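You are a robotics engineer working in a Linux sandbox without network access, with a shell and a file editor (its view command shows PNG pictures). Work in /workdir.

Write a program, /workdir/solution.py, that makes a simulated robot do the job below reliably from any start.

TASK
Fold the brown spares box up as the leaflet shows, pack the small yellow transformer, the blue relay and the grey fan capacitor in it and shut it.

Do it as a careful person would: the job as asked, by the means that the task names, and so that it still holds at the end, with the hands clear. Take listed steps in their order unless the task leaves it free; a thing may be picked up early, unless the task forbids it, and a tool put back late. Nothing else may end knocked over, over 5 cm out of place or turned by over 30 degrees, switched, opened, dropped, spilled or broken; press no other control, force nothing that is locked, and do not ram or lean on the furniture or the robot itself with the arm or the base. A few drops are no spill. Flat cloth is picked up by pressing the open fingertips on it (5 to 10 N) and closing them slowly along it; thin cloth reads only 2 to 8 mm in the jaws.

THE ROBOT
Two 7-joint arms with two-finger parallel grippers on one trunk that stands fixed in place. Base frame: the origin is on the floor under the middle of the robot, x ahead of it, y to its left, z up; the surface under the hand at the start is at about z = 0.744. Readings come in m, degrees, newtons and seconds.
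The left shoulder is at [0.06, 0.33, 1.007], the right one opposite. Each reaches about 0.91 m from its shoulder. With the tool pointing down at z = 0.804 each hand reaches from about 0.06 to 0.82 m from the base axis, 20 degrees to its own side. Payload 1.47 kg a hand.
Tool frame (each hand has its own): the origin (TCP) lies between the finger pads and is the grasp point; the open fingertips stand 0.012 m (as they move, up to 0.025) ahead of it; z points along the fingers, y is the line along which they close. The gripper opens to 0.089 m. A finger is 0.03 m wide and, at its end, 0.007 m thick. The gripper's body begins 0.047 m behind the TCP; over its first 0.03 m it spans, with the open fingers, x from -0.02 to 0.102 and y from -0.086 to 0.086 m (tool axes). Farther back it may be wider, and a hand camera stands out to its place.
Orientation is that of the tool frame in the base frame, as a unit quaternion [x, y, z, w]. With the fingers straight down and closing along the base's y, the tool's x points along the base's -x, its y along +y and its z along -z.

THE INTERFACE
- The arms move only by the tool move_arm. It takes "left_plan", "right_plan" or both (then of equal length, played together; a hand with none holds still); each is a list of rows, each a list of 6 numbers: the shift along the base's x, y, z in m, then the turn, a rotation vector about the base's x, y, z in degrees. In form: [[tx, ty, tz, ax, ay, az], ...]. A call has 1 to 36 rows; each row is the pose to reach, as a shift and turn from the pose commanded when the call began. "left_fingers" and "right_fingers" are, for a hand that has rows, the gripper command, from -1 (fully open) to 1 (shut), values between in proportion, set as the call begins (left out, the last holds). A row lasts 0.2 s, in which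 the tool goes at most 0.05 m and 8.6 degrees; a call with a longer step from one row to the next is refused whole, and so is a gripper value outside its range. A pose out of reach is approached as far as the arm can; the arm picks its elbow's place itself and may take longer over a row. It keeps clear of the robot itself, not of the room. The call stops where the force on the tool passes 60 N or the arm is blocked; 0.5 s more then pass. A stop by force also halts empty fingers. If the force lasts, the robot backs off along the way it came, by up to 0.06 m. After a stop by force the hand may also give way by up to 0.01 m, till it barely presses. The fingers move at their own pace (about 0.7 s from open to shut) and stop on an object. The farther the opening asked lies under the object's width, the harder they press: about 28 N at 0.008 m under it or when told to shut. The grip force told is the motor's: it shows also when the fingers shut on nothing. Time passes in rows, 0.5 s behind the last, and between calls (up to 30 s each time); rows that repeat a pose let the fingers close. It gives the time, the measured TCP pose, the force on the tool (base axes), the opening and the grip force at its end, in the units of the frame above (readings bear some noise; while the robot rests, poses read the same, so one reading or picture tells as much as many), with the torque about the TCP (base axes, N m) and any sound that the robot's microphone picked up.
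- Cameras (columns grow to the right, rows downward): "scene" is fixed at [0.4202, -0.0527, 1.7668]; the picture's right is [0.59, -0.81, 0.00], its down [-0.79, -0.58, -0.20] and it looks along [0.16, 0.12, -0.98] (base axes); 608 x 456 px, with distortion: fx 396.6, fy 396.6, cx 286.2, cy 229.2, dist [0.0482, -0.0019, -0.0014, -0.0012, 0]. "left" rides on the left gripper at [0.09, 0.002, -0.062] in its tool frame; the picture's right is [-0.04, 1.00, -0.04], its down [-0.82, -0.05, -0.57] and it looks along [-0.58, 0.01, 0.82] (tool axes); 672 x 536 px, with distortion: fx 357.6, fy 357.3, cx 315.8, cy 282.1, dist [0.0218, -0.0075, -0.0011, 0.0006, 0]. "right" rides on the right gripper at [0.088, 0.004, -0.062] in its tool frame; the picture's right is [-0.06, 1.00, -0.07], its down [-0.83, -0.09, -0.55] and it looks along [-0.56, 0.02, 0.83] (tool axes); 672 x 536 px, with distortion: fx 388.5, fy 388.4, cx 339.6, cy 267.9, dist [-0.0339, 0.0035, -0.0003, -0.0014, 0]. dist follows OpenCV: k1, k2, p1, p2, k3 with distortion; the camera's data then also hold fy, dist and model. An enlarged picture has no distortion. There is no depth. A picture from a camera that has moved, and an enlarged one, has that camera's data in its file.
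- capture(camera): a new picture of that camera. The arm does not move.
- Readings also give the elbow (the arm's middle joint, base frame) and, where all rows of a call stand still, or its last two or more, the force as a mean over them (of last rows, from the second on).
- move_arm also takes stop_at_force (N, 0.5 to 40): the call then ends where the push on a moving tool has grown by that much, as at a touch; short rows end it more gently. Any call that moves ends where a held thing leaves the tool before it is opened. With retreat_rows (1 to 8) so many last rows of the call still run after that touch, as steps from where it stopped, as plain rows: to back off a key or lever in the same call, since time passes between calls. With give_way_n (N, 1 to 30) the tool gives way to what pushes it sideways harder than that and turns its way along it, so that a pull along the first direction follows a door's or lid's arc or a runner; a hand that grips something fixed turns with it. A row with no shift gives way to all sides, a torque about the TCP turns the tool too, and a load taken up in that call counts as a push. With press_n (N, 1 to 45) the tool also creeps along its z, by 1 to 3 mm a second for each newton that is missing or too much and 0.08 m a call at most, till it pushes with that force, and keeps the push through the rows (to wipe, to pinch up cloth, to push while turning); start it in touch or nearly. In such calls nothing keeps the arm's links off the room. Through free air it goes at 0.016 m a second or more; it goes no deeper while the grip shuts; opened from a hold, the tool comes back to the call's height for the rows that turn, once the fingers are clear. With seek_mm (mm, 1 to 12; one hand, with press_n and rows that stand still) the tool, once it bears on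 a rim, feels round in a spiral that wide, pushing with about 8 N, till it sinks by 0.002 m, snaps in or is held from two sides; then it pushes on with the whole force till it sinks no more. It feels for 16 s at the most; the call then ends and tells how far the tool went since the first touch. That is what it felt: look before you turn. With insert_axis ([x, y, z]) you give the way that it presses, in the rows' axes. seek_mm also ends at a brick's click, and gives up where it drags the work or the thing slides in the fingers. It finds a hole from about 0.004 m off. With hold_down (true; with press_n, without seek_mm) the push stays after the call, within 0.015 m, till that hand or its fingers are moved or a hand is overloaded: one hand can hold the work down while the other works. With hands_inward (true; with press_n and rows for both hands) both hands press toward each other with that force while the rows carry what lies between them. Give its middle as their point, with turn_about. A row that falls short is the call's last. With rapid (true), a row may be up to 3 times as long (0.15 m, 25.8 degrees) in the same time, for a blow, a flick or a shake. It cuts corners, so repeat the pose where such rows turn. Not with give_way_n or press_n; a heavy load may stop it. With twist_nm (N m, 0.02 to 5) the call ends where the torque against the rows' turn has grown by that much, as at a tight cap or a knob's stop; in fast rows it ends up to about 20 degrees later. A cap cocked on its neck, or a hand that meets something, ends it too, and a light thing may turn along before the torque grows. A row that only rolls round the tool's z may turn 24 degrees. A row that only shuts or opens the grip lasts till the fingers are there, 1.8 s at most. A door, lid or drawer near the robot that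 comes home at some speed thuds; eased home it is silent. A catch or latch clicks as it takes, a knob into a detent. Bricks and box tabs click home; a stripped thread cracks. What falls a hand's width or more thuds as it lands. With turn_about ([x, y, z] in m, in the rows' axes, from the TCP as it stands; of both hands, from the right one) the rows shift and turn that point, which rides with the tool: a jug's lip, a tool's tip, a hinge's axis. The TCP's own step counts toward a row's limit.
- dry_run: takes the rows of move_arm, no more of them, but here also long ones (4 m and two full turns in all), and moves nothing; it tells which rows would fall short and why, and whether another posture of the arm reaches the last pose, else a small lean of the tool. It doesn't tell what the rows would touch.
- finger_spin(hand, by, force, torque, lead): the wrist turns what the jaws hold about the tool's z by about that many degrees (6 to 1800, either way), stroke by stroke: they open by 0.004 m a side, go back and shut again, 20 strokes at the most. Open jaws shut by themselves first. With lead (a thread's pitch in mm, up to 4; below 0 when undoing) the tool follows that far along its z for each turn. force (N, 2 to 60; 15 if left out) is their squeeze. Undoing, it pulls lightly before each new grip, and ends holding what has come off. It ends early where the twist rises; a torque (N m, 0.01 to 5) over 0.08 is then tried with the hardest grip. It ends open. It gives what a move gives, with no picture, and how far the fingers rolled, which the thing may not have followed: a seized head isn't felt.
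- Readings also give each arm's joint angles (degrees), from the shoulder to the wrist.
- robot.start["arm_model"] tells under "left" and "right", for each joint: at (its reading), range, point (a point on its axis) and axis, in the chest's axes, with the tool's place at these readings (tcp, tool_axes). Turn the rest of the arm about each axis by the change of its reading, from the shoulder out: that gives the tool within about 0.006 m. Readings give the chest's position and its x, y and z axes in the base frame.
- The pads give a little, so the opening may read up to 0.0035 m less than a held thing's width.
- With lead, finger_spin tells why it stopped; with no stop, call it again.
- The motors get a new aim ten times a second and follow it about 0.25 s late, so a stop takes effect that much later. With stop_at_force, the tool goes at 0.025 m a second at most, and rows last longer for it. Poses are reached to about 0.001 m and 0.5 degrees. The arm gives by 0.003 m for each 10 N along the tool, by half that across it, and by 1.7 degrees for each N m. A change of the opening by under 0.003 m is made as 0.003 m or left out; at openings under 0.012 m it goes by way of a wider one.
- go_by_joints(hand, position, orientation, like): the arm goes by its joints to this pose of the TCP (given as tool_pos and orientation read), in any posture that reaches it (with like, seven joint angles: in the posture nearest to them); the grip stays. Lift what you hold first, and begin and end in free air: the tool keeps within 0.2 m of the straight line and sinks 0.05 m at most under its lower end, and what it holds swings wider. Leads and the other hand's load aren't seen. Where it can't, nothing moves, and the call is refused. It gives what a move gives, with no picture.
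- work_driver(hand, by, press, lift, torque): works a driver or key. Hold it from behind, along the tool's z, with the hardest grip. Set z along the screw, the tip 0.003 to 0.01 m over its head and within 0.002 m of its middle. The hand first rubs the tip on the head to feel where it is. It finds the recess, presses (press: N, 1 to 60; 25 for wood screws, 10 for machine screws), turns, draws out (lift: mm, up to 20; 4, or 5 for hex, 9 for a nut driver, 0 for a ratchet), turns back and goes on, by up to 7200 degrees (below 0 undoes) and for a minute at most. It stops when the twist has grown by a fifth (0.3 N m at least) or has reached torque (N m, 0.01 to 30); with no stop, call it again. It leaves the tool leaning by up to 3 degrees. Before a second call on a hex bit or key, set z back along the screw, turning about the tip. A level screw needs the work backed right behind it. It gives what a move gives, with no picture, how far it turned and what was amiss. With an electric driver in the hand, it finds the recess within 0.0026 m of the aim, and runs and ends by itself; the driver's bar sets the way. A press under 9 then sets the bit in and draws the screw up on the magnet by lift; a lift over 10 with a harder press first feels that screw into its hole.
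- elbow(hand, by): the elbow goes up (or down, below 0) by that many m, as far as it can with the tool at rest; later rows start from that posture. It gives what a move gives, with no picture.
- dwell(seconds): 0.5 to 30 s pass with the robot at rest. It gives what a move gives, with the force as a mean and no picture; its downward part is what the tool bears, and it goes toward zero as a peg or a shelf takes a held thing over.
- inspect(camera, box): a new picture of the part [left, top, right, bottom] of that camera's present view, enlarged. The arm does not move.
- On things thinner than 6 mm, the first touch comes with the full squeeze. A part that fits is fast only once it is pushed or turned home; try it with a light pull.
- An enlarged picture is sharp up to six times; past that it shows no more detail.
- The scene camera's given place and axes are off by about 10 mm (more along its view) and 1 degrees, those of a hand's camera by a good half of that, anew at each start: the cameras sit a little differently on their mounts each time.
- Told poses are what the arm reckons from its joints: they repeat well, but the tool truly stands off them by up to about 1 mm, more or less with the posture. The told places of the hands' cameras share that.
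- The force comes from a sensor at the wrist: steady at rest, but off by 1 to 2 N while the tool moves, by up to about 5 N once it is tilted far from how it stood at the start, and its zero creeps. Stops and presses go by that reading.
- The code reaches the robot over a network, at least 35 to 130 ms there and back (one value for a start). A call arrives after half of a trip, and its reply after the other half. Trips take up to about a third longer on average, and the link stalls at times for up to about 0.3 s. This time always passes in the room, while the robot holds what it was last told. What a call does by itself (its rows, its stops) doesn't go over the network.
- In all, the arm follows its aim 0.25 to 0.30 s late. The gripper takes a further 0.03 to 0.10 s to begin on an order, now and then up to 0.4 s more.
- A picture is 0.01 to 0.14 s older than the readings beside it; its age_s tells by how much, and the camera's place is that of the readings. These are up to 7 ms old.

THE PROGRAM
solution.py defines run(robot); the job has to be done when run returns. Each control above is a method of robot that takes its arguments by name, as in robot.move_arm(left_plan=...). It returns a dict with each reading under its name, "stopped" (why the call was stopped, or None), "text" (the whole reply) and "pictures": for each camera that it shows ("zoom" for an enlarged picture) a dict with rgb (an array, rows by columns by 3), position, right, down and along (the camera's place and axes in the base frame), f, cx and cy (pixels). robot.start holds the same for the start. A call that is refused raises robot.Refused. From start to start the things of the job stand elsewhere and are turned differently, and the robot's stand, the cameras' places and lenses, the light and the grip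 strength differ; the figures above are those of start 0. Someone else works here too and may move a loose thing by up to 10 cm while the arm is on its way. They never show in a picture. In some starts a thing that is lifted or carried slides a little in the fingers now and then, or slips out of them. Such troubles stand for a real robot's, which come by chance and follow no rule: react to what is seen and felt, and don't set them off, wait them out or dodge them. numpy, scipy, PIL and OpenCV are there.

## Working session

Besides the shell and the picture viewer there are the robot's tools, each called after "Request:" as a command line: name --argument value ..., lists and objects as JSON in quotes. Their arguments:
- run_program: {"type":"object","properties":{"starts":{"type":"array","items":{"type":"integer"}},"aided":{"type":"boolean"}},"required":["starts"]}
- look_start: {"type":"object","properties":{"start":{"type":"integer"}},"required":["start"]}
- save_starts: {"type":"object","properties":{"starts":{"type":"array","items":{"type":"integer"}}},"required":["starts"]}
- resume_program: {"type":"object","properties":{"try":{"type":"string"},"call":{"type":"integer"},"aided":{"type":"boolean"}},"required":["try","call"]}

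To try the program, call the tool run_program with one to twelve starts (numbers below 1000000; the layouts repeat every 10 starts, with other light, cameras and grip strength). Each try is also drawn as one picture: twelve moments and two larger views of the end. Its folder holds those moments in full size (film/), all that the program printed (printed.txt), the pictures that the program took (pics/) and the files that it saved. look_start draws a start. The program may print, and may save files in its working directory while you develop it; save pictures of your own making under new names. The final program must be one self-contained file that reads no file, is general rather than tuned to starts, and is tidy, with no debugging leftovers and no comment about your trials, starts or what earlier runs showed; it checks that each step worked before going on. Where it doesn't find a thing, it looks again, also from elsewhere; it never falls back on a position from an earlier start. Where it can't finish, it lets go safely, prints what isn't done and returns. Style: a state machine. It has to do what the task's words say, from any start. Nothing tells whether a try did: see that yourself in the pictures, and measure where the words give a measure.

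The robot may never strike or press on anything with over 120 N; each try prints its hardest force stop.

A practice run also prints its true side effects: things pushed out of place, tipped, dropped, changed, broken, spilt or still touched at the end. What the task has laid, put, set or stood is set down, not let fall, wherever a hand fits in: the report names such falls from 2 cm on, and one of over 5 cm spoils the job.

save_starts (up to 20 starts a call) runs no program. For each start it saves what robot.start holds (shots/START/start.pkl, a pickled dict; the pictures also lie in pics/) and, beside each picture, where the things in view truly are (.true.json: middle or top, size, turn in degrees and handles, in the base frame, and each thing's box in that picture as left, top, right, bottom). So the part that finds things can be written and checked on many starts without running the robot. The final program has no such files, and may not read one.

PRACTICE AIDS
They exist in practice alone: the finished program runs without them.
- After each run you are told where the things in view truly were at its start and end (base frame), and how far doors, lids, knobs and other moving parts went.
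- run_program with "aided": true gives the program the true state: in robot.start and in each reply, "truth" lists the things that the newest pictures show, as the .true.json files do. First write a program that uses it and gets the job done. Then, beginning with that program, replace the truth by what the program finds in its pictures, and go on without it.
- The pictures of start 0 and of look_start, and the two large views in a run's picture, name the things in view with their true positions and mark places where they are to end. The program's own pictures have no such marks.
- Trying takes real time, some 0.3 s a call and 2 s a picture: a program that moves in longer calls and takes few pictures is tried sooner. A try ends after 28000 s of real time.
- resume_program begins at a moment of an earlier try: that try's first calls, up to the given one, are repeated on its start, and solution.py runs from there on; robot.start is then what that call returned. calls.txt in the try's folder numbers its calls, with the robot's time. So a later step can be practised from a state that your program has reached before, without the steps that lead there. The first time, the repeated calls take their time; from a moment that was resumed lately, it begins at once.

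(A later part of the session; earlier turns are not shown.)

Request:
run_program --starts '[100,101,102,103,104,105,106,107,108,109]'

```text
start 100: the program ran to its end; ended at 973 s after 480 calls; force stops 0; side effects: none; picture: runs/067_start100/film.png
truly, at the start (base frame, m): brown spares box middle [0.628, 0.159, 0.745], turned 2.0 degrees; small yellow transformer middle [0.524, -0.102, 0.754], turned -86.0 degrees; brown spares box inside top [0.628, 0.161, 0.747], turned 2.0 degrees; blue relay middle [0.61, -0.086, 0.755], turned 155.0 degrees; grey fan capacitor middle [0.753, -0.02, 0.753], turned 65.0 degrees; brown spares box left front ear middle [0.521, 0.053, 0.745], turned to -0.0 degrees (shut 90.0, open 0.0); brown spares box inner wall middle [0.633, 0.004, 0.745], turned to 0.0 degrees (shut 90.0, open 0.0); brown spares box wall top middle [0.632, 0.031, 0.745], turned to -0.0 degrees (shut 90.0, open 0.0); brown spares box front wall middle [0.631, 0.058, 0.745], turned to -0.0 degrees (shut 90.0, open 0.0); brown spares box left side middle [0.517, 0.155, 0.745], turned to 0.0 degrees (shut 90.0, open 0.0); brown spares box left back ear middle [0.514, 0.255, 0.745], turned to 0.0 degrees (shut 90.0, open 0.0); brown spares box left lid wing middle [0.521, 0.354, 0.745], turned to 0.0 degrees (shut 90.0, open 0.0); brown spares box back wall middle [0.624, 0.26, 0.745], turned to -0.0 degrees (shut 90.0, open 0.0); brown spares box right front ear middle [0.742, 0.06, 0.745], turned to -0.0 degrees (shut 90.0, open 0.0); brown spares box lid middle [0.621, 0.355, 0.745], turned to 0.0 degrees (shut 90.0, open 0.0)
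truly, at the end (base frame, m): brown spares box middle [0.558, -0.001, 0.745], turned -1.0 degrees; brown spares box inside top [0.558, 0.0, 0.747], turned -1.0 degrees; brown spares box wall top middle [0.556, -0.075, 0.794], turned to 84.5 degrees (shut 90.0, open 0.0); brown spares box lid flap middle [0.556, -0.067, 0.772], turned to 86.5 degrees (shut 90.0, open 0.0); brown spares box front wall middle [0.556, -0.078, 0.769], turned to 89.4 degrees (shut 90.0, open 0.0); brown spares box inner wall middle [0.556, -0.071, 0.77], turned to 94.6 degrees (shut 90.0, open 0.0); brown spares box lid middle [0.558, 0.006, 0.792], turned to 93.1 degrees (shut 90.0, open 0.0); brown spares box left lid wing middle [0.478, 0.004, 0.774], turned to 96.7 degrees (shut 90.0, open 0.0); brown spares box left side middle [0.471, 0.0, 0.769], turned to 90.3 degrees (shut 90.0, open 0.0); brown spares box back wall middle [0.559, 0.076, 0.769], turned to 87.4 degrees (shut 90.0, open 0.0); brown spares box right lid wing middle [0.638, 0.001, 0.774], turned to 95.9 degrees (shut 90.0, open 0.0); brown spares box right side middle [0.644, -0.003, 0.769], turned to 91.4 degrees (shut 90.0, open 0.0); leaflet middle [0.939, 0.272, 0.876], turned -73.0 degrees
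truly, parts that move: brown spares box left front ear turns from 90 (shut) to 0 (open) degrees: -0 at the start, -71.7 to 153.7 on the way, 89.6 at the end; brown spares box inner wall turns from 90 (shut) to 0 (open) degrees: 0 at the start, 0 to 109.7 on the way, 94.6 at the end; brown spares box wall top turns from 90 (shut) to 0 (open) degrees: -0 at the start, -0.1 to 98.1 on the way, 84.5 at the end; brown spares box front wall turns from 90 (shut) to 0 (open) degrees: -0 at the start, -1.7 to 90.6 on the way, 89.4 at the end; brown spares box left side turns from 90 (shut) to 0 (open) degrees: 0 at the start, 0 to 159.3 on the way, 90.3 at the end; brown spares box left back ear turns from 90 (shut) to 0 (open) degrees: 0 at the start, -73.3 to 156.4 on the way, 89.4 at the end; brown spares box left lid wing turns from 90 (shut) to 0 (open) degrees: 0 at the start, 0 to 166.3 on the way, 96.7 at the end; brown spares box back wall turns from 90 (shut) to 0 (open) degrees: -0 at the start, -1.1 to 90.5 on the way, 87.4 at the end

start 101: the program ran to its end; ended at 951 s after 489 calls; force stops 0; side effects: none; picture: runs/067_start101/film.png
truly, at the start (base frame, m): brown spares box middle [0.599, 0.141, 0.751], turned 17.0 degrees; small yellow transformer middle [0.513, -0.128, 0.762], turned -59.0 degrees; brown spares box inside top [0.598, 0.143, 0.752], turned 17.0 degrees; blue relay middle [0.691, -0.077, 0.76], turned -148.0 degrees; grey fan capacitor middle [0.635, -0.163, 0.76], turned 164.0 degrees; brown spares box left back ear middle [0.464, 0.204, 0.751], turned to 0.0 degrees (shut 90.0, open 0.0); brown spares box left lid wing middle [0.445, 0.302, 0.751], turned to 0.0 degrees (shut 90.0, open 0.0); brown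 spares box left front ear middle [0.523, 0.011, 0.751], turned to -0.0 degrees (shut 90.0, open 0.0); brown spares box left side middle [0.493, 0.109, 0.751], turned to 0.0 degrees (shut 90.0, open 0.0); brown spares box back wall middle [0.569, 0.237, 0.751], turned to -0.0 degrees (shut 90.0, open 0.0); brown spares box lid middle [0.541, 0.329, 0.751], turned to -0.0 degrees (shut 90.0, open 0.0); brown spares box lid flap middle [0.515, 0.416, 0.751], turned to 0.0 degrees (shut 90.0, open 0.0); brown spares box inner wall middle [0.645, -0.007, 0.751], turned to -0.0 degrees (shut 90.0, open 0.0); brown spares box wall top middle [0.637, 0.019, 0.751], turned to -0.0 degrees (shut 90.0, open 0.0); brown spares box front wall middle [0.629, 0.045, 0.751], turned to -0.0 degrees (shut 90.0, open 0.0); brown spares box right lid wing middle [0.636, 0.361, 0.751], turned to 0.0 degrees (shut 90.0, open 0.0)
truly, at the end (base frame, m): brown spares box inside top [0.562, -0.007, 0.752], turned 1.0 degrees; brown spares box wall top middle [0.563, -0.082, 0.799], turned to 82.6 degrees (shut 90.0, open 0.0); brown spares box lid flap middle [0.563, -0.073, 0.778], turned to 86.6 degrees (shut 90.0, open 0.0); brown spares box front wall middle [0.563, -0.085, 0.775], turned to 89.5 degrees (shut 90.0, open 0.0); brown spares box inner wall middle [0.563, -0.078, 0.776], turned to 96.4 degrees (shut 90.0, open 0.0); brown spares box lid middle [0.562, -0.001, 0.798], turned to 93.1 degrees (shut 90.0, open 0.0); brown spares box left lid wing middle [0.481, -0.005, 0.78], turned to 93.6 degrees (shut 90.0, open 0.0); brown spares box left side middle [0.476, -0.009, 0.775], turned to 90.2 degrees (shut 90.0, open 0.0); brown spares box back wall middle [0.562, 0.069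, 0.775], turned to 87.4 degrees (shut 90.0, open 0.0); brown spares box right lid wing middle [0.643, -0.003, 0.78], turned to 94.0 degrees (shut 90.0, open 0.0); brown spares box right side middle [0.648, -0.007, 0.775], turned to 91.4 degrees (shut 90.0, open 0.0)
truly, parts that move: brown spares box left back ear turns from 90 (shut) to 0 (open) degrees: 0 at the start, -73.6 to 159.1 on the way, 89.4 at the end; brown spares box left lid wing turns from 90 (shut) to 0 (open) degrees: 0 at the start, -0.3 to 163.1 on the way, 93.6 at the end; brown spares box left front ear turns from 90 (shut) to 0 (open) degrees: -0 at the start, -70.1 to 154.9 on the way, 89.6 at the end; brown spares box left side turns from 90 (shut) to 0 (open) degrees: 0 at the start, 0 to 159.4 on the way, 90.2 at the end; brown spares box back wall turns from 90 (shut) to 0 (open) degrees: -0 at the start, -1.1 to 90.6 on the way, 87.4 at the end; brown spares box lid turns from 90 (shut) to 0 (open) degrees: -0 at the start, -0.3 to 93.1 on the way, 93.1 at the end; brown spares box lid flap turns from 90 (shut) to 0 (open) degrees: 0 at the start, -1.8 to 99.8 on the way, 86.6 at the end; brown spares box inner wall turns from 90 (shut) to 0 (open) degrees: -0 at the start, -0.2 to 109.4 on the way, 96.4 at the end

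start 102: the program ran to its end; ended at 943 s after 471 calls; force stops 0; side effects: none; picture: runs/067_start102/film.png
truly, at the start (base frame, m): brown spares box middle [0.628, 0.176, 0.737], turned -23.0 degrees; small yellow transformer middle [0.787, 0.007, 0.747], turned 86.0 degrees; brown spares box inside top [0.629, 0.178, 0.738], turned -23.0 degrees; blue relay middle [0.537, -0.033, 0.746], turned -90.0 degrees; grey fan capacitor middle [0.654, -0.077, 0.745], turned 99.0 degrees; brown spares box left front ear middle [0.486, 0.125, 0.737], turned to -0.0 degrees (shut 90.0, open 0.0); brown spares box left side middle [0.526, 0.22, 0.737], turned to 0.0 degrees (shut 90.0, open 0.0); brown spares box inner wall middle [0.567, 0.033, 0.737], turned to 0.0 degrees (shut 90.0, open 0.0); brown spares box left back ear middle [0.566, 0.312, 0.737], turned to 0.0 degrees (shut 90.0, open 0.0); brown spares box wall top middle [0.578, 0.058, 0.737], turned to -0.0 degrees (shut 90.0, open 0.0); brown spares box front wall middle [0.589, 0.083, 0.737], turned to -0.0 degrees (shut 90.0, open 0.0); brown spares box right front ear middle [0.69, 0.038, 0.737], turned to -0.0 degrees (shut 90.0, open 0.0); brown spares box back wall middle [0.668, 0.269, 0.737], turned to -0.0 degrees (shut 90.0, open 0.0); brown spares box left lid wing middle [0.614, 0.399, 0.737], turned to 0.0 degrees (shut 90.0, open 0.0)
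truly, at the end (base frame, m): brown spares box middle [0.551, 0.02, 0.737], turned 0.0 degrees; brown spares box inside top [0.551, 0.022, 0.738], turned 0.0 degrees; brown spares box wall top middle [0.551, -0.054, 0.785], turned to 82.2 degrees (shut 90.0, open 0.0); brown spares box lid flap middle [0.551, -0.045, 0.764], turned to 86.6 degrees (shut 90.0, open 0.0); brown spares box front wall middle [0.551, -0.057, 0.761], turned to 89.5 degrees (shut 90.0, open 0.0); brown spares box inner wall middle [0.551, -0.05, 0.762], turned to 96.9 degrees (shut 90.0, open 0.0); brown spares box lid middle [0.551, 0.027, 0.784], turned to 93.1 degrees (shut 90.0, open 0.0); brown spares box left lid wing middle [0.47, 0.024, 0.766], turned to 94.9 degrees (shut 90.0, open 0.0); brown spares box left side middle [0.464, 0.02, 0.761], turned to 90.1 degrees (shut 90.0, open 0.0); brown spares box back wall middle [0.551, 0.098, 0.761], turned to 87.4 degrees (shut 90.0, open 0.0); brown spares box right lid wing middle [0.631, 0.024, 0.766], turned to 95.0 degrees (shut 90.0, open 0.0); brown spares box right side middle [0.637, 0.02, 0.761], turned to 90.1 degrees (shut 90.0, open 0.0)
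truly, parts that move: brown spares box left front ear turns from 90 (shut) to 0 (open) degrees: -0 at the start, -74.7 to 154.5 on the way, 89.6 at the end; brown spares box left side turns from 90 (shut) to 0 (open) degrees: 0 at the start, 0 to 160 on the way, 90.1 at the end; brown spares box inner wall turns from 90 (shut) to 0 (open) degrees: 0 at the start, -0.2 to 109 on the way, 96.9 at the end; brown spares box left back ear turns from 90 (shut) to 0 (open) degrees: 0 at the start, -75.5 to 158.6 on the way, 89.4 at the end; brown spares box wall top turns from 90 (shut) to 0 (open) degrees: -0 at the start, -0.6 to 97.9 on the way, 82.2 at the end; brown spares box front wall turns from 90 (shut) to 0 (open) degrees: -0 at the start, -1.9 to 90.6 on the way, 89.5 at the end; brown spares box right front ear turns from 90 (shut) to 0 (open) degrees: -0 at the start, -70.8 to 150.8 on the way, 89.6 at the end; brown spares box back wall turns from 90 (shut) to 0 (open) degrees: -0 at the start, -1.1 to 90.5 on the way, 87.4 at the end

start 103: the program ran to its end; ended at 974 s after 496 calls; force stops 0; side effects: none; picture: runs/067_start103/film.png
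truly, at the start (base frame, m): brown spares box middle [0.619, 0.263, 0.736], turned -31.0 degrees; small yellow transformer middle [0.651, -0.126, 0.746], turned 137.0 degrees; brown spares box inside top [0.619, 0.264, 0.738], turned -31.0 degrees; blue relay middle [0.805, -0.038, 0.746], turned 37.0 degrees; grey fan capacitor middle [0.724, -0.069, 0.745], turned -47.0 degrees; brown spares box left front ear middle [0.471, 0.233, 0.736], turned to -0.0 degrees (shut 90.0, open 0.0); brown spares box wall top middle [0.552, 0.153, 0.736], turned to -0.0 degrees (shut 90.0, open 0.0); brown spares box inner wall middle [0.538, 0.13, 0.736], turned to 0.0 degrees (shut 90.0, open 0.0); brown spares box front wall middle [0.566, 0.177, 0.736], turned to -0.0 degrees (shut 90.0, open 0.0); brown spares box left side middle [0.524, 0.32, 0.736], turned to -0.0 degrees (shut 90.0, open 0.0); brown spares box right front ear middle [0.66, 0.118, 0.736], turned to -0.0 degrees (shut 90.0, open 0.0); brown spares box left back ear middle [0.576, 0.406, 0.736], turned to 0.0 degrees (shut 90.0, open 0.0); brown spares box back wall middle [0.671, 0.349, 0.736], turned to -0.0 degrees (shut 90.0, open 0.0); brown spares box right side middle [0.713, 0.206, 0.736], turned to 0.0 degrees (shut 90.0, open 0.0); brown spares box right back ear middle [0.765, 0.291, 0.736], turned to 0.0 degrees (shut 90.0, open 0.0); brown spares box left lid wing middle [0.636, 0.485, 0.736], turned to 0.0 degrees (shut 90.0, open 0.0)
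truly, at the end (base frame, m): brown spares box wall top middle [0.602, -0.061, 0.785], turned to 85.8 degrees (shut 90.0, open 0.0); brown spares box lid flap middle [0.602, -0.053, 0.764], turned to 86.6 degrees (shut 90.0, open 0.0); brown spares box front wall middle [0.602, -0.065, 0.761], turned to 89.4 degrees (shut 90.0, open 0.0); brown spares box inner wall middle [0.602, -0.057, 0.761], turned to 93.4 degrees (shut 90.0, open 0.0); brown spares box lid middle [0.602, 0.019, 0.784], turned to 93.0 degrees (shut 90.0, open 0.0); brown spares box left lid wing middle [0.522, 0.016, 0.766], turned to 97.1 degrees (shut 90.0, open 0.0); brown spares box left side middle [0.515, 0.012, 0.761], turned to 90.1 degrees (shut 90.0, open 0.0); brown spares box back wall middle [0.602, 0.09, 0.761], turned to 87.4 degrees (shut 90.0, open 0.0); brown spares box right lid wing middle [0.682, 0.017, 0.766], turned to 96.6 degrees (shut 90.0, open 0.0); brown spares box right side middle [0.688, 0.013, 0.761], turned to 91.4 degrees (shut 90.0, open 0.0)
truly, parts that move: brown spares box left front ear turns from 90 (shut) to 0 (open) degrees: -0 at the start, -71.1 to 154.1 on the way, 89.6 at the end; brown spares box wall top turns from 90 (shut) to 0 (open) degrees: -0 at the start, -0.4 to 98.3 on the way, 85.8 at the end; brown spares box inner wall turns from 90 (shut) to 0 (open) degrees: 0 at the start, -0.1 to 109.1 on the way, 93.4 at the end; brown spares box front wall turns from 90 (shut) to 0 (open) degrees: -0 at the start, -1.8 to 90.5 on the way, 89.4 at the end; brown spares box left side turns from 90 (shut) to 0 (open) degrees: -0 at the start, -0 to 159.2 on the way, 90.1 at the end; brown spares box right front ear turns from 90 (shut) to 0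 (open) degrees: -0 at the start, -70.3 to 153.1 on the way, 89.6 at the end; brown spares box left back ear turns from 90 (shut) to 0 (open) degrees: 0 at the start, -73.3 to 157.6 on the way, 89.4 at the end; brown spares box back wall turns from 90 (shut) to 0 (open) degrees: -0 at the start, -1.1 to 90.5 on the way, 87.4 at the end
While trying to set the parts aside: stopped in row 15 (right hand): the held thing left the tool; the commanded pose is now the measured one

start 104: the program ran to its end; ended at 941 s after 471 calls; force stops 0; side effects: none; picture: runs/067_start104/film.png
truly, at the start (base frame, m): brown spares box middle [0.596, 0.092, 0.748], turned -48.0 degrees; small yellow transformer middle [0.779, -0.122, 0.757], turned -68.0 degrees; brown spares box inside top [0.597, 0.093, 0.749], turned -48.0 degrees; blue relay middle [0.617, -0.178, 0.757], turned 161.0 degrees; grey fan capacitor middle [0.707, -0.16, 0.756], turned -54.0 degrees; brown spares box left front ear middle [0.446, 0.106, 0.748], turned to -0.0 degrees (shut 90.0, open 0.0); brown spares box right front ear middle [0.593, -0.059, 0.748], turned to -0.0 degrees (shut 90.0, open 0.0); brown spares box left side middle [0.522, 0.174, 0.748], turned to 0.0 degrees (shut 90.0, open 0.0); brown spares box inner wall middle [0.48, -0.011, 0.748], turned to -0.0 degrees (shut 90.0, open 0.0); brown spares box wall top middle [0.5, 0.006, 0.748], turned to -0.0 degrees (shut 90.0, open 0.0); brown spares box left back ear middle [0.597, 0.241, 0.748], turned to 0.0 degrees (shut 90.0, open 0.0); brown spares box front wall middle [0.521, 0.025, 0.748], turned to -0.0 degrees (shut 90.0, open 0.0); brown spares box back wall middle [0.671, 0.159, 0.748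], turned to -0.0 degrees (shut 90.0, open 0.0); brown spares box right side middle [0.669, 0.009, 0.748], turned to 0.0 degrees (shut 90.0, open 0.0); brown spares box left lid wing middle [0.678, 0.299, 0.748], turned to 0.0 degrees (shut 90.0, open 0.0)
truly, at the end (base frame, m): brown spares box middle [0.571, 0.011, 0.748], turned -1.0 degrees; brown spares box inside top [0.571, 0.012, 0.749], turned -1.0 degrees; brown spares box wall top middle [0.57, -0.063, 0.796], turned to 84.5 degrees (shut 90.0, open 0.0); brown spares box lid flap middle [0.57, -0.055, 0.775], turned to 86.8 degrees (shut 90.0, open 0.0); brown spares box front wall middle [0.57, -0.066, 0.772], turned to 89.4 degrees (shut 90.0, open 0.0); brown spares box inner wall middle [0.57, -0.059, 0.773], turned to 94.6 degrees (shut 90.0, open 0.0); brown spares box lid middle [0.572, 0.018, 0.795], turned to 92.8 degrees (shut 90.0, open 0.0); brown spares box left lid wing middle [0.491, 0.016, 0.777], turned to 95.4 degrees (shut 90.0, open 0.0); brown spares box left side middle [0.485, 0.012, 0.772], turned to 90.1 degrees (shut 90.0, open 0.0); brown spares box back wall middle [0.573, 0.088, 0.772], turned to 87.4 degrees (shut 90.0, open 0.0); brown spares box right lid wing middle [0.652, 0.013, 0.777], turned to 93.8 degrees (shut 90.0, open 0.0); brown spares box right side middle [0.657, 0.009, 0.772], turned to 91.3 degrees (shut 90.0, open 0.0); blue plug middle [0.528, 0.594, 0.752], turned 41.0 degrees
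truly, parts that move: brown spares box left front ear turns from 90 (shut) to 0 (open) degrees: -0 at the start, -71.3 to 154.1 on the way, 89.6 at the end; brown spares box right front ear turns from 90 (shut) to 0 (open) degrees: -0 at the start, -70.4 to 158.2 on the way, 89.6 at the end; brown spares box left side turns from 90 (shut) to 0 (open) degrees: 0 at the start, 0 to 159.2 on the way, 90.1 at the end; brown spares box inner wall turns from 90 (shut) to 0 (open) degrees: -0 at the start, -0 to 108.8 on the way, 94.6 at the end; brown spares box wall top turns from 90 (shut) to 0 (open) degrees: -0 at the start, -0.1 to 98.1 on the way, 84.5 at the end; brown spares box left back ear turns from 90 (shut) to 0 (open) degrees: 0 at the start, -73.3 to 157.3 on the way, 89.4 at the end; brown spares box front wall turns from 90 (shut) to 0 (open) degrees: -0 at the start, -1.7 to 90.7 on the way, 89.4 at the end; brown spares box back wall turns from 90 (shut) to 0 (open) degrees: -0 at the start, -1.2 to 90.6 on the way, 87.4 at the end
While trying to set the parts aside: a pose is out of reach

start 105: the program ran to its end; ended at 950 s after 483 calls; force stops 0; side effects: none; picture: runs/067_start105/film.png
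truly, at the start (base frame, m): brown spares box middle [0.636, 0.211, 0.751], turned 0.0 degrees; small yellow transformer middle [0.638, -0.077, 0.761], turned 160.0 degrees; brown spares box inside top [0.636, 0.213, 0.752], turned 0.0 degrees; blue relay middle [0.732, -0.167, 0.76], turned -8.0 degrees; grey fan capacitor middle [0.728, -0.025, 0.76], turned 74.0 degrees; brown spares box left side middle [0.525, 0.212, 0.751], turned to 0.0 degrees (shut 90.0, open 0.0); brown spares box left back ear middle [0.526, 0.312, 0.751], turned to 0.0 degrees (shut 90.0, open 0.0); brown spares box left front ear middle [0.525, 0.109, 0.751], turned to -0.0 degrees (shut 90.0, open 0.0); brown spares box left lid wing middle [0.537, 0.411, 0.751], turned to 0.0 degrees (shut 90.0, open 0.0); brown spares box back wall middle [0.637, 0.312, 0.751], turned to -0.0 degrees (shut 90.0, open 0.0); brown spares box front wall middle [0.636, 0.11, 0.751], turned to -0.0 degrees (shut 90.0, open 0.0); brown spares box lid middle [0.637, 0.407, 0.751], turned to 0.0 degrees (shut 90.0, open 0.0); brown spares box wall top middle [0.636, 0.083, 0.751], turned to -0.0 degrees (shut 90.0, open 0.0); brown spares box inner wall middle [0.635, 0.056, 0.751], turned to 0.0 degrees (shut 90.0, open 0.0)
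truly, at the end (base frame, m): brown spares box middle [0.573, -0.009, 0.751], turned 1.0 degrees; brown spares box inside top [0.572, -0.007, 0.752], turned 1.0 degrees; brown spares box wall top middle [0.574, -0.082, 0.799], turned to 84.4 degrees (shut 90.0, open 0.0); brown spares box lid flap middle [0.574, -0.074, 0.781], turned to 87.6 degrees (shut 90.0, open 0.0); brown spares box front wall middle [0.574, -0.085, 0.775], turned to 89.4 degrees (shut 90.0, open 0.0); brown spares box inner wall middle [0.574, -0.078, 0.776], turned to 94.7 degrees (shut 90.0, open 0.0); brown spares box lid middle [0.572, -0.001, 0.8], turned to 91.9 degrees (shut 90.0, open 0.0); brown spares box left lid wing middle [0.492, -0.006, 0.782], turned to 96.1 degrees (shut 90.0, open 0.0); brown spares box left side middle [0.486, -0.01, 0.775], turned to 90.1 degrees (shut 90.0, open 0.0); brown spares box back wall middle [0.571, 0.069, 0.775], turned to 87.3 degrees (shut 90.0, open 0.0); brown spares box right lid wing middle [0.653, -0.003, 0.782], turned to 94.1 degrees (shut 90.0, open 0.0); brown spares box right side middle [0.659, -0.007, 0.775], turned to 90.6 degrees (shut 90.0, open 0.0); leaflet middle [0.944, 0.318, 0.882], turned -88.0 degrees
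truly, parts that move: brown spares box left side turns from 90 (shut) to 0 (open) degrees: 0 at the start, 0 to 159.2 on the way, 90.1 at the end; brown spares box left back ear turns from 90 (shut) to 0 (open) degrees: 0 at the start, -73.2 to 156.4 on the way, 89.4 at the end; brown spares box left front ear turns from 90 (shut) to 0 (open) degrees: -0 at the start, -70.9 to 153.5 on the way, 89.6 at the end; brown spares box left lid wing turns from 90 (shut) to 0 (open) degrees: 0 at the start, -0.2 to 166.5 on the way, 96.1 at the end; brown spares box back wall turns from 90 (shut) to 0 (open) degrees: -0 at the start, -1 to 90.6 on the way, 87.3 at the end; brown spares box front wall turns from 90 (shut) to 0 (open) degrees: -0 at the start, -1.9 to 90.6 on the way, 89.4 at the end; brown spares box lid turns from 90 (shut) to 0 (open) degrees: 0 at the start, -0.2 to 91.9 on the way, 91.9 at the end; brown spares box wall top turns from 90 (shut) to 0 (open) degrees: -0 at the start, -0.5 to 97.6 on the way, 84.4 at the end

start 106: the program ran to its end; ended at 971 s after 485 calls; force stops 0; side effects: none; picture: runs/067_start106/film.png
truly, at the start (base frame, m): brown spares box middle [0.575, 0.323, 0.733], turned 13.0 degrees; small yellow transformer middle [0.492, 0.037, 0.743], turned 130.0 degrees; brown spares box inside top [0.574, 0.324, 0.735], turned 13.0 degrees; blue relay middle [0.709, -0.012, 0.742], turned -70.0 degrees; grey fan capacitor middle [0.503, 0.106, 0.741], turned -33.0 degrees; brown spares box left back ear middle [0.445, 0.396, 0.733], turned to 0.0 degrees (shut 90.0, open 0.0); brown spares box left side middle [0.467, 0.298, 0.733], turned to 0.0 degrees (shut 90.0, open 0.0); brown spares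 box left lid wing middle [0.433, 0.495, 0.733], turned to 0.0 degrees (shut 90.0, open 0.0); brown spares box back wall middle [0.553, 0.421, 0.733], turned to -0.0 degrees (shut 90.0, open 0.0); brown spares box left front ear middle [0.489, 0.198, 0.733], turned to -0.0 degrees (shut 90.0, open 0.0); brown spares box lid middle [0.532, 0.514, 0.733], turned to 0.0 degrees (shut 90.0, open 0.0); brown spares box inner wall middle [0.609, 0.171, 0.733], turned to 0.0 degrees (shut 90.0, open 0.0); brown spares box front wall middle [0.597, 0.224, 0.733], turned to -0.0 degrees (shut 90.0, open 0.0); brown spares box wall top middle [0.603, 0.198, 0.733], turned to -0.0 degrees (shut 90.0, open 0.0); brown spares box right back ear middle [0.66, 0.445, 0.733], turned to 0.0 degrees (shut 90.0, open 0.0); brown spares box right side middle [0.683, 0.347, 0.733], turned to 0.0 degrees (shut 90.0, open 0.0)
truly, at the end (base frame, m): brown spares box inside top [0.532, 0.018, 0.735], turned 0.0 degrees; brown spares box wall top middle [0.533, -0.057, 0.781], turned to 86.5 degrees (shut 90.0, open 0.0); brown spares box lid flap middle [0.533, -0.049, 0.76], turned to 86.3 degrees (shut 90.0, open 0.0); brown spares box front wall middle [0.533, -0.06, 0.757], turned to 89.4 degrees (shut 90.0, open 0.0); brown spares box inner wall middle [0.533, -0.053, 0.758], turned to 92.6 degrees (shut 90.0, open 0.0); brown spares box lid middle [0.532, 0.024, 0.78], turned to 93.3 degrees (shut 90.0, open 0.0); brown spares box left lid wing middle [0.452, 0.02, 0.762], turned to 95.6 degrees (shut 90.0, open 0.0); brown spares box left side middle [0.446, 0.016, 0.757], turned to 90.3 degrees (shut 90.0, open 0.0); brown spares box back wall middle [0.532, 0.094, 0.757], turned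 to 87.4 degrees (shut 90.0, open 0.0); brown spares box right lid wing middle [0.612, 0.021, 0.762], turned to 98.1 degrees (shut 90.0, open 0.0); brown spares box right side middle [0.618, 0.017, 0.757], turned to 91.5 degrees (shut 90.0, open 0.0); leaflet middle [0.862, 0.333, 0.864], turned -85.0 degrees
truly, parts that move: brown spares box left back ear turns from 90 (shut) to 0 (open) degrees: 0 at the start, -73.7 to 158.5 on the way, 89.4 at the end; brown spares box left side turns from 90 (shut) to 0 (open) degrees: 0 at the start, 0 to 159.4 on the way, 90.3 at the end; brown spares box left lid wing turns from 90 (shut) to 0 (open) degrees: 0 at the start, -0.1 to 164.3 on the way, 95.6 at the end; brown spares box back wall turns from 90 (shut) to 0 (open) degrees: -0 at the start, -1.1 to 90.6 on the way, 87.4 at the end; brown spares box left front ear turns from 90 (shut) to 0 (open) degrees: -0 at the start, -72.4 to 154.6 on the way, 89.6 at the end; brown spares box lid turns from 90 (shut) to 0 (open) degrees: 0 at the start, -0.2 to 93.3 on the way, 93.3 at the end; brown spares box inner wall turns from 90 (shut) to 0 (open) degrees: 0 at the start, 0 to 109.5 on the way, 92.6 at the end; brown spares box front wall turns from 90 (shut) to 0 (open) degrees: -0 at the start, -1.2 to 90.5 on the way, 89.4 at the end
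While trying to pack the parts: stopped in row 2 (right hand): the held thing left the tool; the commanded pose is now the measured one

start 107: the program ran to its end; ended at 977 s after 479 calls; force stops 0; side effects: none; picture: runs/067_start107/film.png
truly, at the start (base frame, m): brown spares box middle [0.643, 0.256, 0.75], turned -4.0 degrees; small yellow transformer middle [0.53, 0.068, 0.761], turned 124.0 degrees; brown spares box inside top [0.643, 0.258, 0.752], turned -4.0 degrees; blue relay middle [0.659, 0.057, 0.759], turned -10.0 degrees; grey fan capacitor middle [0.687, -0.109, 0.758], turned 80.0 degrees; brown spares box left front ear middle [0.525, 0.162, 0.75], turned to -0.0 degrees (shut 90.0, open 0.0); brown spares box left side middle [0.532, 0.264, 0.75], turned to 0.0 degrees (shut 90.0, open 0.0); brown spares box left back ear middle [0.54, 0.364, 0.75], turned to 0.0 degrees (shut 90.0, open 0.0); brown spares box inner wall middle [0.632, 0.102, 0.75], turned to 0.0 degrees (shut 90.0, open 0.0); brown spares box front wall middle [0.635, 0.156, 0.75], turned to -0.0 degrees (shut 90.0, open 0.0); brown spares box wall top middle [0.633, 0.129, 0.75], turned to -0.0 degrees (shut 90.0, open 0.0); brown spares box back wall middle [0.65, 0.357, 0.75], turned to -0.0 degrees (shut 90.0, open 0.0); brown spares box left lid wing middle [0.557, 0.462, 0.75], turned to 0.0 degrees (shut 90.0, open 0.0); brown spares box right front ear middle [0.746, 0.146, 0.75], turned to -0.0 degrees (shut 90.0, open 0.0)
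truly, at the end (base frame, m): brown spares box middle [0.542, 0.012, 0.75], turned 0.0 degrees; brown spares box inside top [0.542, 0.014, 0.752], turned 0.0 degrees; brown spares box wall top middle [0.542, -0.061, 0.799], turned to 82.9 degrees (shut 90.0, open 0.0); brown spares box lid flap middle [0.542, -0.053, 0.777], turned to 86.5 degrees (shut 90.0, open 0.0); brown spares box front wall middle [0.542, -0.064, 0.774], turned to 89.4 degrees (shut 90.0, open 0.0); brown spares box inner wall middle [0.542, -0.057, 0.775], turned to 96.2 degrees (shut 90.0, open 0.0); brown spares box lid middle [0.542, 0.02, 0.797], turned to 93.2 degrees (shut 90.0, open 0.0); brown spares box left lid wing middle [0.462, 0.017, 0.779], turned to 95.6 degrees (shut 90.0, open 0.0); brown spares box left side middle [0.456, 0.012, 0.774], turned to 90.1 degrees (shut 90.0, open 0.0); brown spares box back wall middle [0.542, 0.09, 0.774], turned to 87.4 degrees (shut 90.0, open 0.0); brown spares box right lid wing middle [0.623, 0.017, 0.779], turned to 94.2 degrees (shut 90.0, open 0.0); brown spares box right side middle [0.628, 0.013, 0.774], turned to 91.2 degrees (shut 90.0, open 0.0)
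truly, parts that move: brown spares box left front ear turns from 90 (shut) to 0 (open) degrees: -0 at the start, -72.2 to 155.9 on the way, 89.6 at the end; brown spares box left side turns from 90 (shut) to 0 (open) degrees: 0 at the start, 0 to 159.2 on the way, 90.1 at the end; brown spares box left back ear turns from 90 (shut) to 0 (open) degrees: 0 at the start, -72.9 to 159.6 on the way, 89.4 at the end; brown spares box inner wall turns from 90 (shut) to 0 (open) degrees: 0 at the start, 0 to 108.5 on the way, 96.2 at the end; brown spares box front wall turns from 90 (shut) to 0 (open) degrees: -0 at the start, -1.9 to 90.7 on the way, 89.4 at the end; brown spares box wall top turns from 90 (shut) to 0 (open) degrees: -0 at the start, -0.2 to 98.1 on the way, 82.9 at the end; brown spares box back wall turns from 90 (shut) to 0 (open) degrees: -0 at the start, -1.1 to 90.6 on the way, 87.4 at the end; brown spares box left lid wing turns from 90 (shut) to 0 (open) degrees: 0 at the start, -0.6 to 163.9 on the way, 95.6 at the end

start 108: the program ran to its end; ended at 892 s after 469 calls; force stops 0; side effects: none; picture: runs/067_start108/film.png
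truly, at the start (base frame, m): brown spares box middle [0.573, 0.196, 0.742], turned -33.0 degrees; small yellow transformer middle [0.647, -0.034, 0.752], turned 178.0 degrees; brown spares box inside top [0.574, 0.197, 0.744], turned -33.0 degrees; blue relay middle [0.542, -0.064, 0.752], turned -163.0 degrees; grey fan capacitor middle [0.559, -0.249, 0.75], turned 83.0 degrees; brown spares box left front ear middle [0.425, 0.169, 0.742], turned to -0.0 degrees (shut 90.0, open 0.0); brown spares box left side middle [0.48, 0.256, 0.742], turned to 0.0 degrees (shut 90.0, open 0.0); brown spares box front wall middle [0.519, 0.111, 0.742], turned to -0.0 degrees (shut 90.0, open 0.0); brown spares box wall top middle [0.504, 0.088, 0.742], turned to -0.0 degrees (shut 90.0, open 0.0); brown spares box inner wall middle [0.49, 0.065, 0.742], turned to 0.0 degrees (shut 90.0, open 0.0); brown spares box left back ear middle [0.534, 0.34, 0.742], turned to 0.0 degrees (shut 90.0, open 0.0); brown spares box back wall middle [0.628, 0.281, 0.742], turned to -0.0 degrees (shut 90.0, open 0.0); brown spares box right front ear middle [0.611, 0.05, 0.742], turned to -0.0 degrees (shut 90.0, open 0.0); brown spares box right side middle [0.667, 0.136, 0.742], turned to 0.0 degrees (shut 90.0, open 0.0); brown spares box left lid wing middle [0.596, 0.418, 0.742], turned to 0.0 degrees (shut 90.0, open 0.0); brown spares box lid middle [0.679, 0.361, 0.742], turned to 0.0 degrees (shut 90.0, open 0.0)
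truly, at the end (base frame, m): brown spares box middle [0.522, 0.007, 0.742], turned -2.0 degrees; brown spares box inside top [0.522, 0.009, 0.744], turned -2.0 degrees; brown spares box wall top middle [0.52, -0.066, 0.791], turned to 82.0 degrees (shut 90.0, open 0.0); brown spares box lid flap middle [0.52, -0.058, 0.769], turned to 86.6 degrees (shut 90.0, open 0.0); brown spares box front wall middle [0.52, -0.07, 0.767], turned to 89.5 degrees (shut 90.0, open 0.0); brown spares box inner wall middle [0.52, -0.063, 0.768], turned to 97.1 degrees (shut 90.0, open 0.0); brown spares box lid middle [0.522, 0.014, 0.79], turned to 93.1 degrees (shut 90.0, open 0.0); brown spares box left lid wing middle [0.442, 0.014, 0.771], turned to 95.6 degrees (shut 90.0, open 0.0); brown spares box left side middle [0.435, 0.01, 0.767], turned to 90.1 degrees (shut 90.0, open 0.0); brown spares box back wall middle [0.524, 0.085, 0.767], turned to 87.4 degrees (shut 90.0, open 0.0); brown spares box right lid wing middle [0.602, 0.009, 0.771], turned to 95.9 degrees (shut 90.0, open 0.0); brown spares box right side middle [0.608, 0.005, 0.767], turned to 91.5 degrees (shut 90.0, open 0.0)
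truly, parts that move: brown spares box left front ear turns from 90 (shut) to 0 (open) degrees: -0 at the start, -71.3 to 153.3 on the way, 89.6 at the end; brown spares box left side turns from 90 (shut) to 0 (open) degrees: 0 at the start, 0 to 159.8 on the way, 90.1 at the end; brown spares box front wall turns from 90 (shut) to 0 (open) degrees: -0 at the start, -1.9 to 90.6 on the way, 89.5 at the end; brown spares box wall top turns from 90 (shut) to 0 (open) degrees: -0 at the start, -0.5 to 97.9 on the way, 82 at the end; brown spares box inner wall turns from 90 (shut) to 0 (open) degrees: 0 at the start, -0.2 to 109 on the way, 97.1 at the end; brown spares box left back ear turns from 90 (shut) to 0 (open) degrees: 0 at the start, -75 to 155.7 on the way, 89.6 at the end; brown spares box back wall turns from 90 (shut) to 0 (open) degrees: -0 at the start, -1.1 to 90.6 on the way, 87.4 at the end; brown spares box right front ear turns from 90 (shut) to 0 (open) degrees: -0 at the start, -70.7 to 155.8 on the way, 89.6 at the end

start 109: the program ran to its end; ended at 1007 s after 505 calls; force stops 0; side effects: none; picture: runs/067_start109/film.png
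truly, at the start (base frame, m): brown spares box middle [0.629, 0.14, 0.744], turned -2.0 degrees; small yellow transformer middle [0.785, 0.085, 0.753], turned 30.0 degrees; brown spares box inside top [0.629, 0.142, 0.745], turned -2.0 degrees; blue relay middle [0.76, -0.1, 0.753], turned 154.0 degrees; grey fan capacitor middle [0.653, -0.186, 0.752], turned -82.0 degrees; brown spares box left side middle [0.518, 0.144, 0.744], turned to -0.0 degrees (shut 90.0, open 0.0); brown spares box left back ear middle [0.522, 0.244, 0.744], turned to 0.0 degrees (shut 90.0, open 0.0); brown spares box left front ear middle [0.514, 0.042, 0.744], turned to -0.0 degrees (shut 90.0, open 0.0); brown spares box left lid wing middle [0.535, 0.343, 0.744], turned to 0.0 degrees (shut 90.0, open 0.0); brown spares box back wall middle [0.632, 0.241, 0.744], turned to -0.0 degrees (shut 90.0, open 0.0); brown spares box inner wall middle [0.623, -0.015, 0.744], turned to 0.0 degrees (shut 90.0, open 0.0); brown spares box front wall middle [0.625, 0.039, 0.744], turned to -0.0 degrees (shut 90.0, open 0.0); brown spares box wall top middle [0.624, 0.012, 0.744], turned to -0.0 degrees (shut 90.0, open 0.0); brown spares box lid middle [0.636, 0.336, 0.744], turned to 0.0 degrees (shut 90.0, open 0.0); brown spares box right side middle [0.739, 0.136, 0.744], turned to 0.0 degrees (shut 90.0, open 0.0)
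truly, at the end (base frame, m): brown spares box middle [0.594, -0.007, 0.744], turned -1.0 degrees; brown spares box inside top [0.594, -0.005, 0.745], turned -1.0 degrees; brown spares box wall top middle [0.592, -0.081, 0.792], turned to 82.8 degrees (shut 90.0, open 0.0); brown spares box lid flap middle [0.592, -0.072, 0.772], turned to 86.9 degrees (shut 90.0, open 0.0); brown spares box front wall middle [0.592, -0.084, 0.768], turned to 89.4 degrees (shut 90.0, open 0.0); brown spares box inner wall middle [0.592, -0.077, 0.769], turned to 96.3 degrees (shut 90.0, open 0.0); brown spares box lid middle [0.594, 0.0, 0.792], turned to 92.8 degrees (shut 90.0, open 0.0); brown spares box left lid wing middle [0.514, -0.002, 0.773], turned to 96.8 degrees (shut 90.0, open 0.0); brown spares box left side middle [0.507, -0.006, 0.768], turned to 90.1 degrees (shut 90.0, open 0.0); brown spares box back wall middle [0.595, 0.071, 0.768], turned to 87.4 degrees (shut 90.0, open 0.0); brown spares box right lid wing middle [0.674, -0.004, 0.773], turned to 95.6 degrees (shut 90.0, open 0.0); brown spares box right side middle [0.679, -0.009, 0.768], turned to 91.3 degrees (shut 90.0, open 0.0)
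truly, parts that move: brown spares box left side turns from 90 (shut) to 0 (open) degrees: -0 at the start, -0 to 159.3 on the way, 90.1 at the end; brown spares box left back ear turns from 90 (shut) to 0 (open) degrees: 0 at the start, -73.7 to 155.2 on the way, 89.4 at the end; brown spares box left front ear turns from 90 (shut) to 0 (open) degrees: -0 at the start, -69.6 to 152.6 on the way, 89.6 at the end; brown spares box left lid wing turns from 90 (shut) to 0 (open) degrees: 0 at the start, 0 to 165.6 on the way, 96.8 at the end; brown spares box back wall turns from 90 (shut) to 0 (open) degrees: -0 at the start, -1 to 90.6 on the way, 87.4 at the end; brown spares box inner wall turns from 90 (shut) to 0 (open) degrees: 0 at the start, -0.7 to 109 on the way, 96.3 at the end; brown spares box front wall turns from 90 (shut) to 0 (open) degrees: -0 at the start, -1.8 to 90.6 on the way, 89.4 at the end; brown spares box wall top turns from 90 (shut) to 0 (open) degrees: -0 at the start, -1 to 98 on the way, 82.8 at the end
While trying to fold the sides up: a pose is out of reach
```

```bash
cd /workdir; for s in 100 101 102 103 104 105 106 107 108 109; do echo "== $s"; cat runs/067_start$s/printed.txt; ls runs/067_start$s/pics/*.png | tail -8 | xargs -n1 basename | tr '\n' ' '; echo; done; tail -45 runs/067_start105/calls.txt | cut -c1-200; cat dev/mont.py
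```

```text
== 100
509_right.png 511_right.png 513_right.png 515_right.png 518_left.png 519_right.png 535_left.png 536_right.png 
== 101
516_right.png 518_right.png 520_right.png 522_right.png 525_left.png 526_right.png 543_left.png 544_right.png 
== 102
498_right.png 500_right.png 502_right.png 504_right.png 508_left.png 509_right.png 526_left.png 527_right.png 
== 103
While trying to set the parts aside: stopped in row 15 (right hand): the held thing left the tool; the commanded pose is now the measured one
521_right.png 523_right.png 525_right.png 527_right.png 530_left.png 531_right.png 548_left.png 549_right.png 
== 104
While trying to set the parts aside: a pose is out of reach
497_right.png 499_right.png 501_right.png 503_right.png 506_left.png 507_right.png 524_left.png 525_right.png 
== 105
512_right.png 514_right.png 516_right.png 518_right.png 521_left.png 522_right.png 538_left.png 539_right.png 
== 106
While trying to pack the parts: stopped in row 2 (right hand): the held thing left the tool; the commanded pose is now the measured one
513_right.png 515_right.png 517_right.png 519_right.png 521_left.png 522_right.png 538_left.png 539_right.png 
== 107
506_right.png 508_right.png 510_right.png 512_right.png 515_left.png 516_right.png 532_left.png 533_right.png 
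== 108
495_right.png 497_right.png 499_right.png 501_right.png 505_left.png 506_right.png 522_left.png 523_right.png 
== 109
While trying to fold the sides up: a pose is out of reach
533_right.png 535_right.png 537_right.png 539_right.png 542_left.png 543_right.png 559_left.png 560_right.png 
439 865.4 s move_arm
440 867.0 s move_arm
441 868.0 s move_arm
442 873.9 s move_arm
443 876.9 s move_arm
444 878.0 s move_arm
445 879.3 s move_arm
446 880.7 s move_arm
447 882.7 s move_arm
448 883.6 s go_by_joints
449 883.7 s capture
450 883.8 s capture
451 886.6 s move_arm
452 888.4 s move_arm
453 888.5 s capture
454 890.8 s move_arm
455 890.9 s capture
456 893.9 s move_arm
457 894.0 s capture
458 895.5 s move_arm
459 895.6 s capture
460 897.7 s move_arm
461 897.8 s capture
462 899.4 s move_arm
463 899.5 s capture
464 902.1 s move_arm
465 902.9 s go_by_joints
466 903.0 s capture
467 903.2 s capture
468 907.6 s move_arm
469 911.5 s move_arm
470 917.7 s move_arm
471 919.3 s move_arm
472 921.7 s move_arm
473 924.1 s move_arm
474 926.9 s move_arm
475 929.1 s move_arm
476 932.0 s move_arm
477 933.6 s move_arm
478 938.2 s dwell
479 942.6 s move_arm
480 948.0 s move_arm
481 950.0 s move_arm
482 950.1 s capture
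483 950.3 s capture
import sys
from PIL import Image, ImageDraw
out=sys.argv[1]; cols=int(sys.argv[2]); scale=float(sys.argv[3]); fs=sys.argv[4:]
ims=[Image.open(f).convert('RGB') for f in fs]
ims=[i.resize((int(i.size[0]*scale),int(i.size[1]*scale)),Image.LANCZOS) for i in ims]
W=max(i.size[0] for i in ims);H=max(i.size[1] for i in ims)
o=Image.new('RGB',(cols*W,-(-len(ims)//cols)*H))
for k,i in enumerate(ims):
    ImageDraw.Draw(i).text((3,3),'/'.join(fs[k].split('/')[-3:]).replace('pics/',''),fill=(255,255,0))
    o.paste(i,((k%cols)*W,(k//cols)*H))
o.save(out)
```

```bash
cd /workdir && cat > dev/ver.sh <<'E'
#!/bin/bash
# montages: last look into the open box, last look at the shut box
cd /workdir; R=$1; A=(); B=()
for d in runs/${R}_start*; do
  A+=($(ls $d/pics/*_right.png | tail -3 | head -1)); B+=($(ls $d/pics/*_right.png | tail -1))
done
python3 dev/mont.py tmp/ver_${R}_open.png 4 0.7 "${A[@]}"; python3 dev/mont.py tmp/ver_${R}_shut.png 4 0.7 "${B[@]}"
E
chmod +x dev/ver.sh; dev/ver.sh 067
```

```text
(no output)
```

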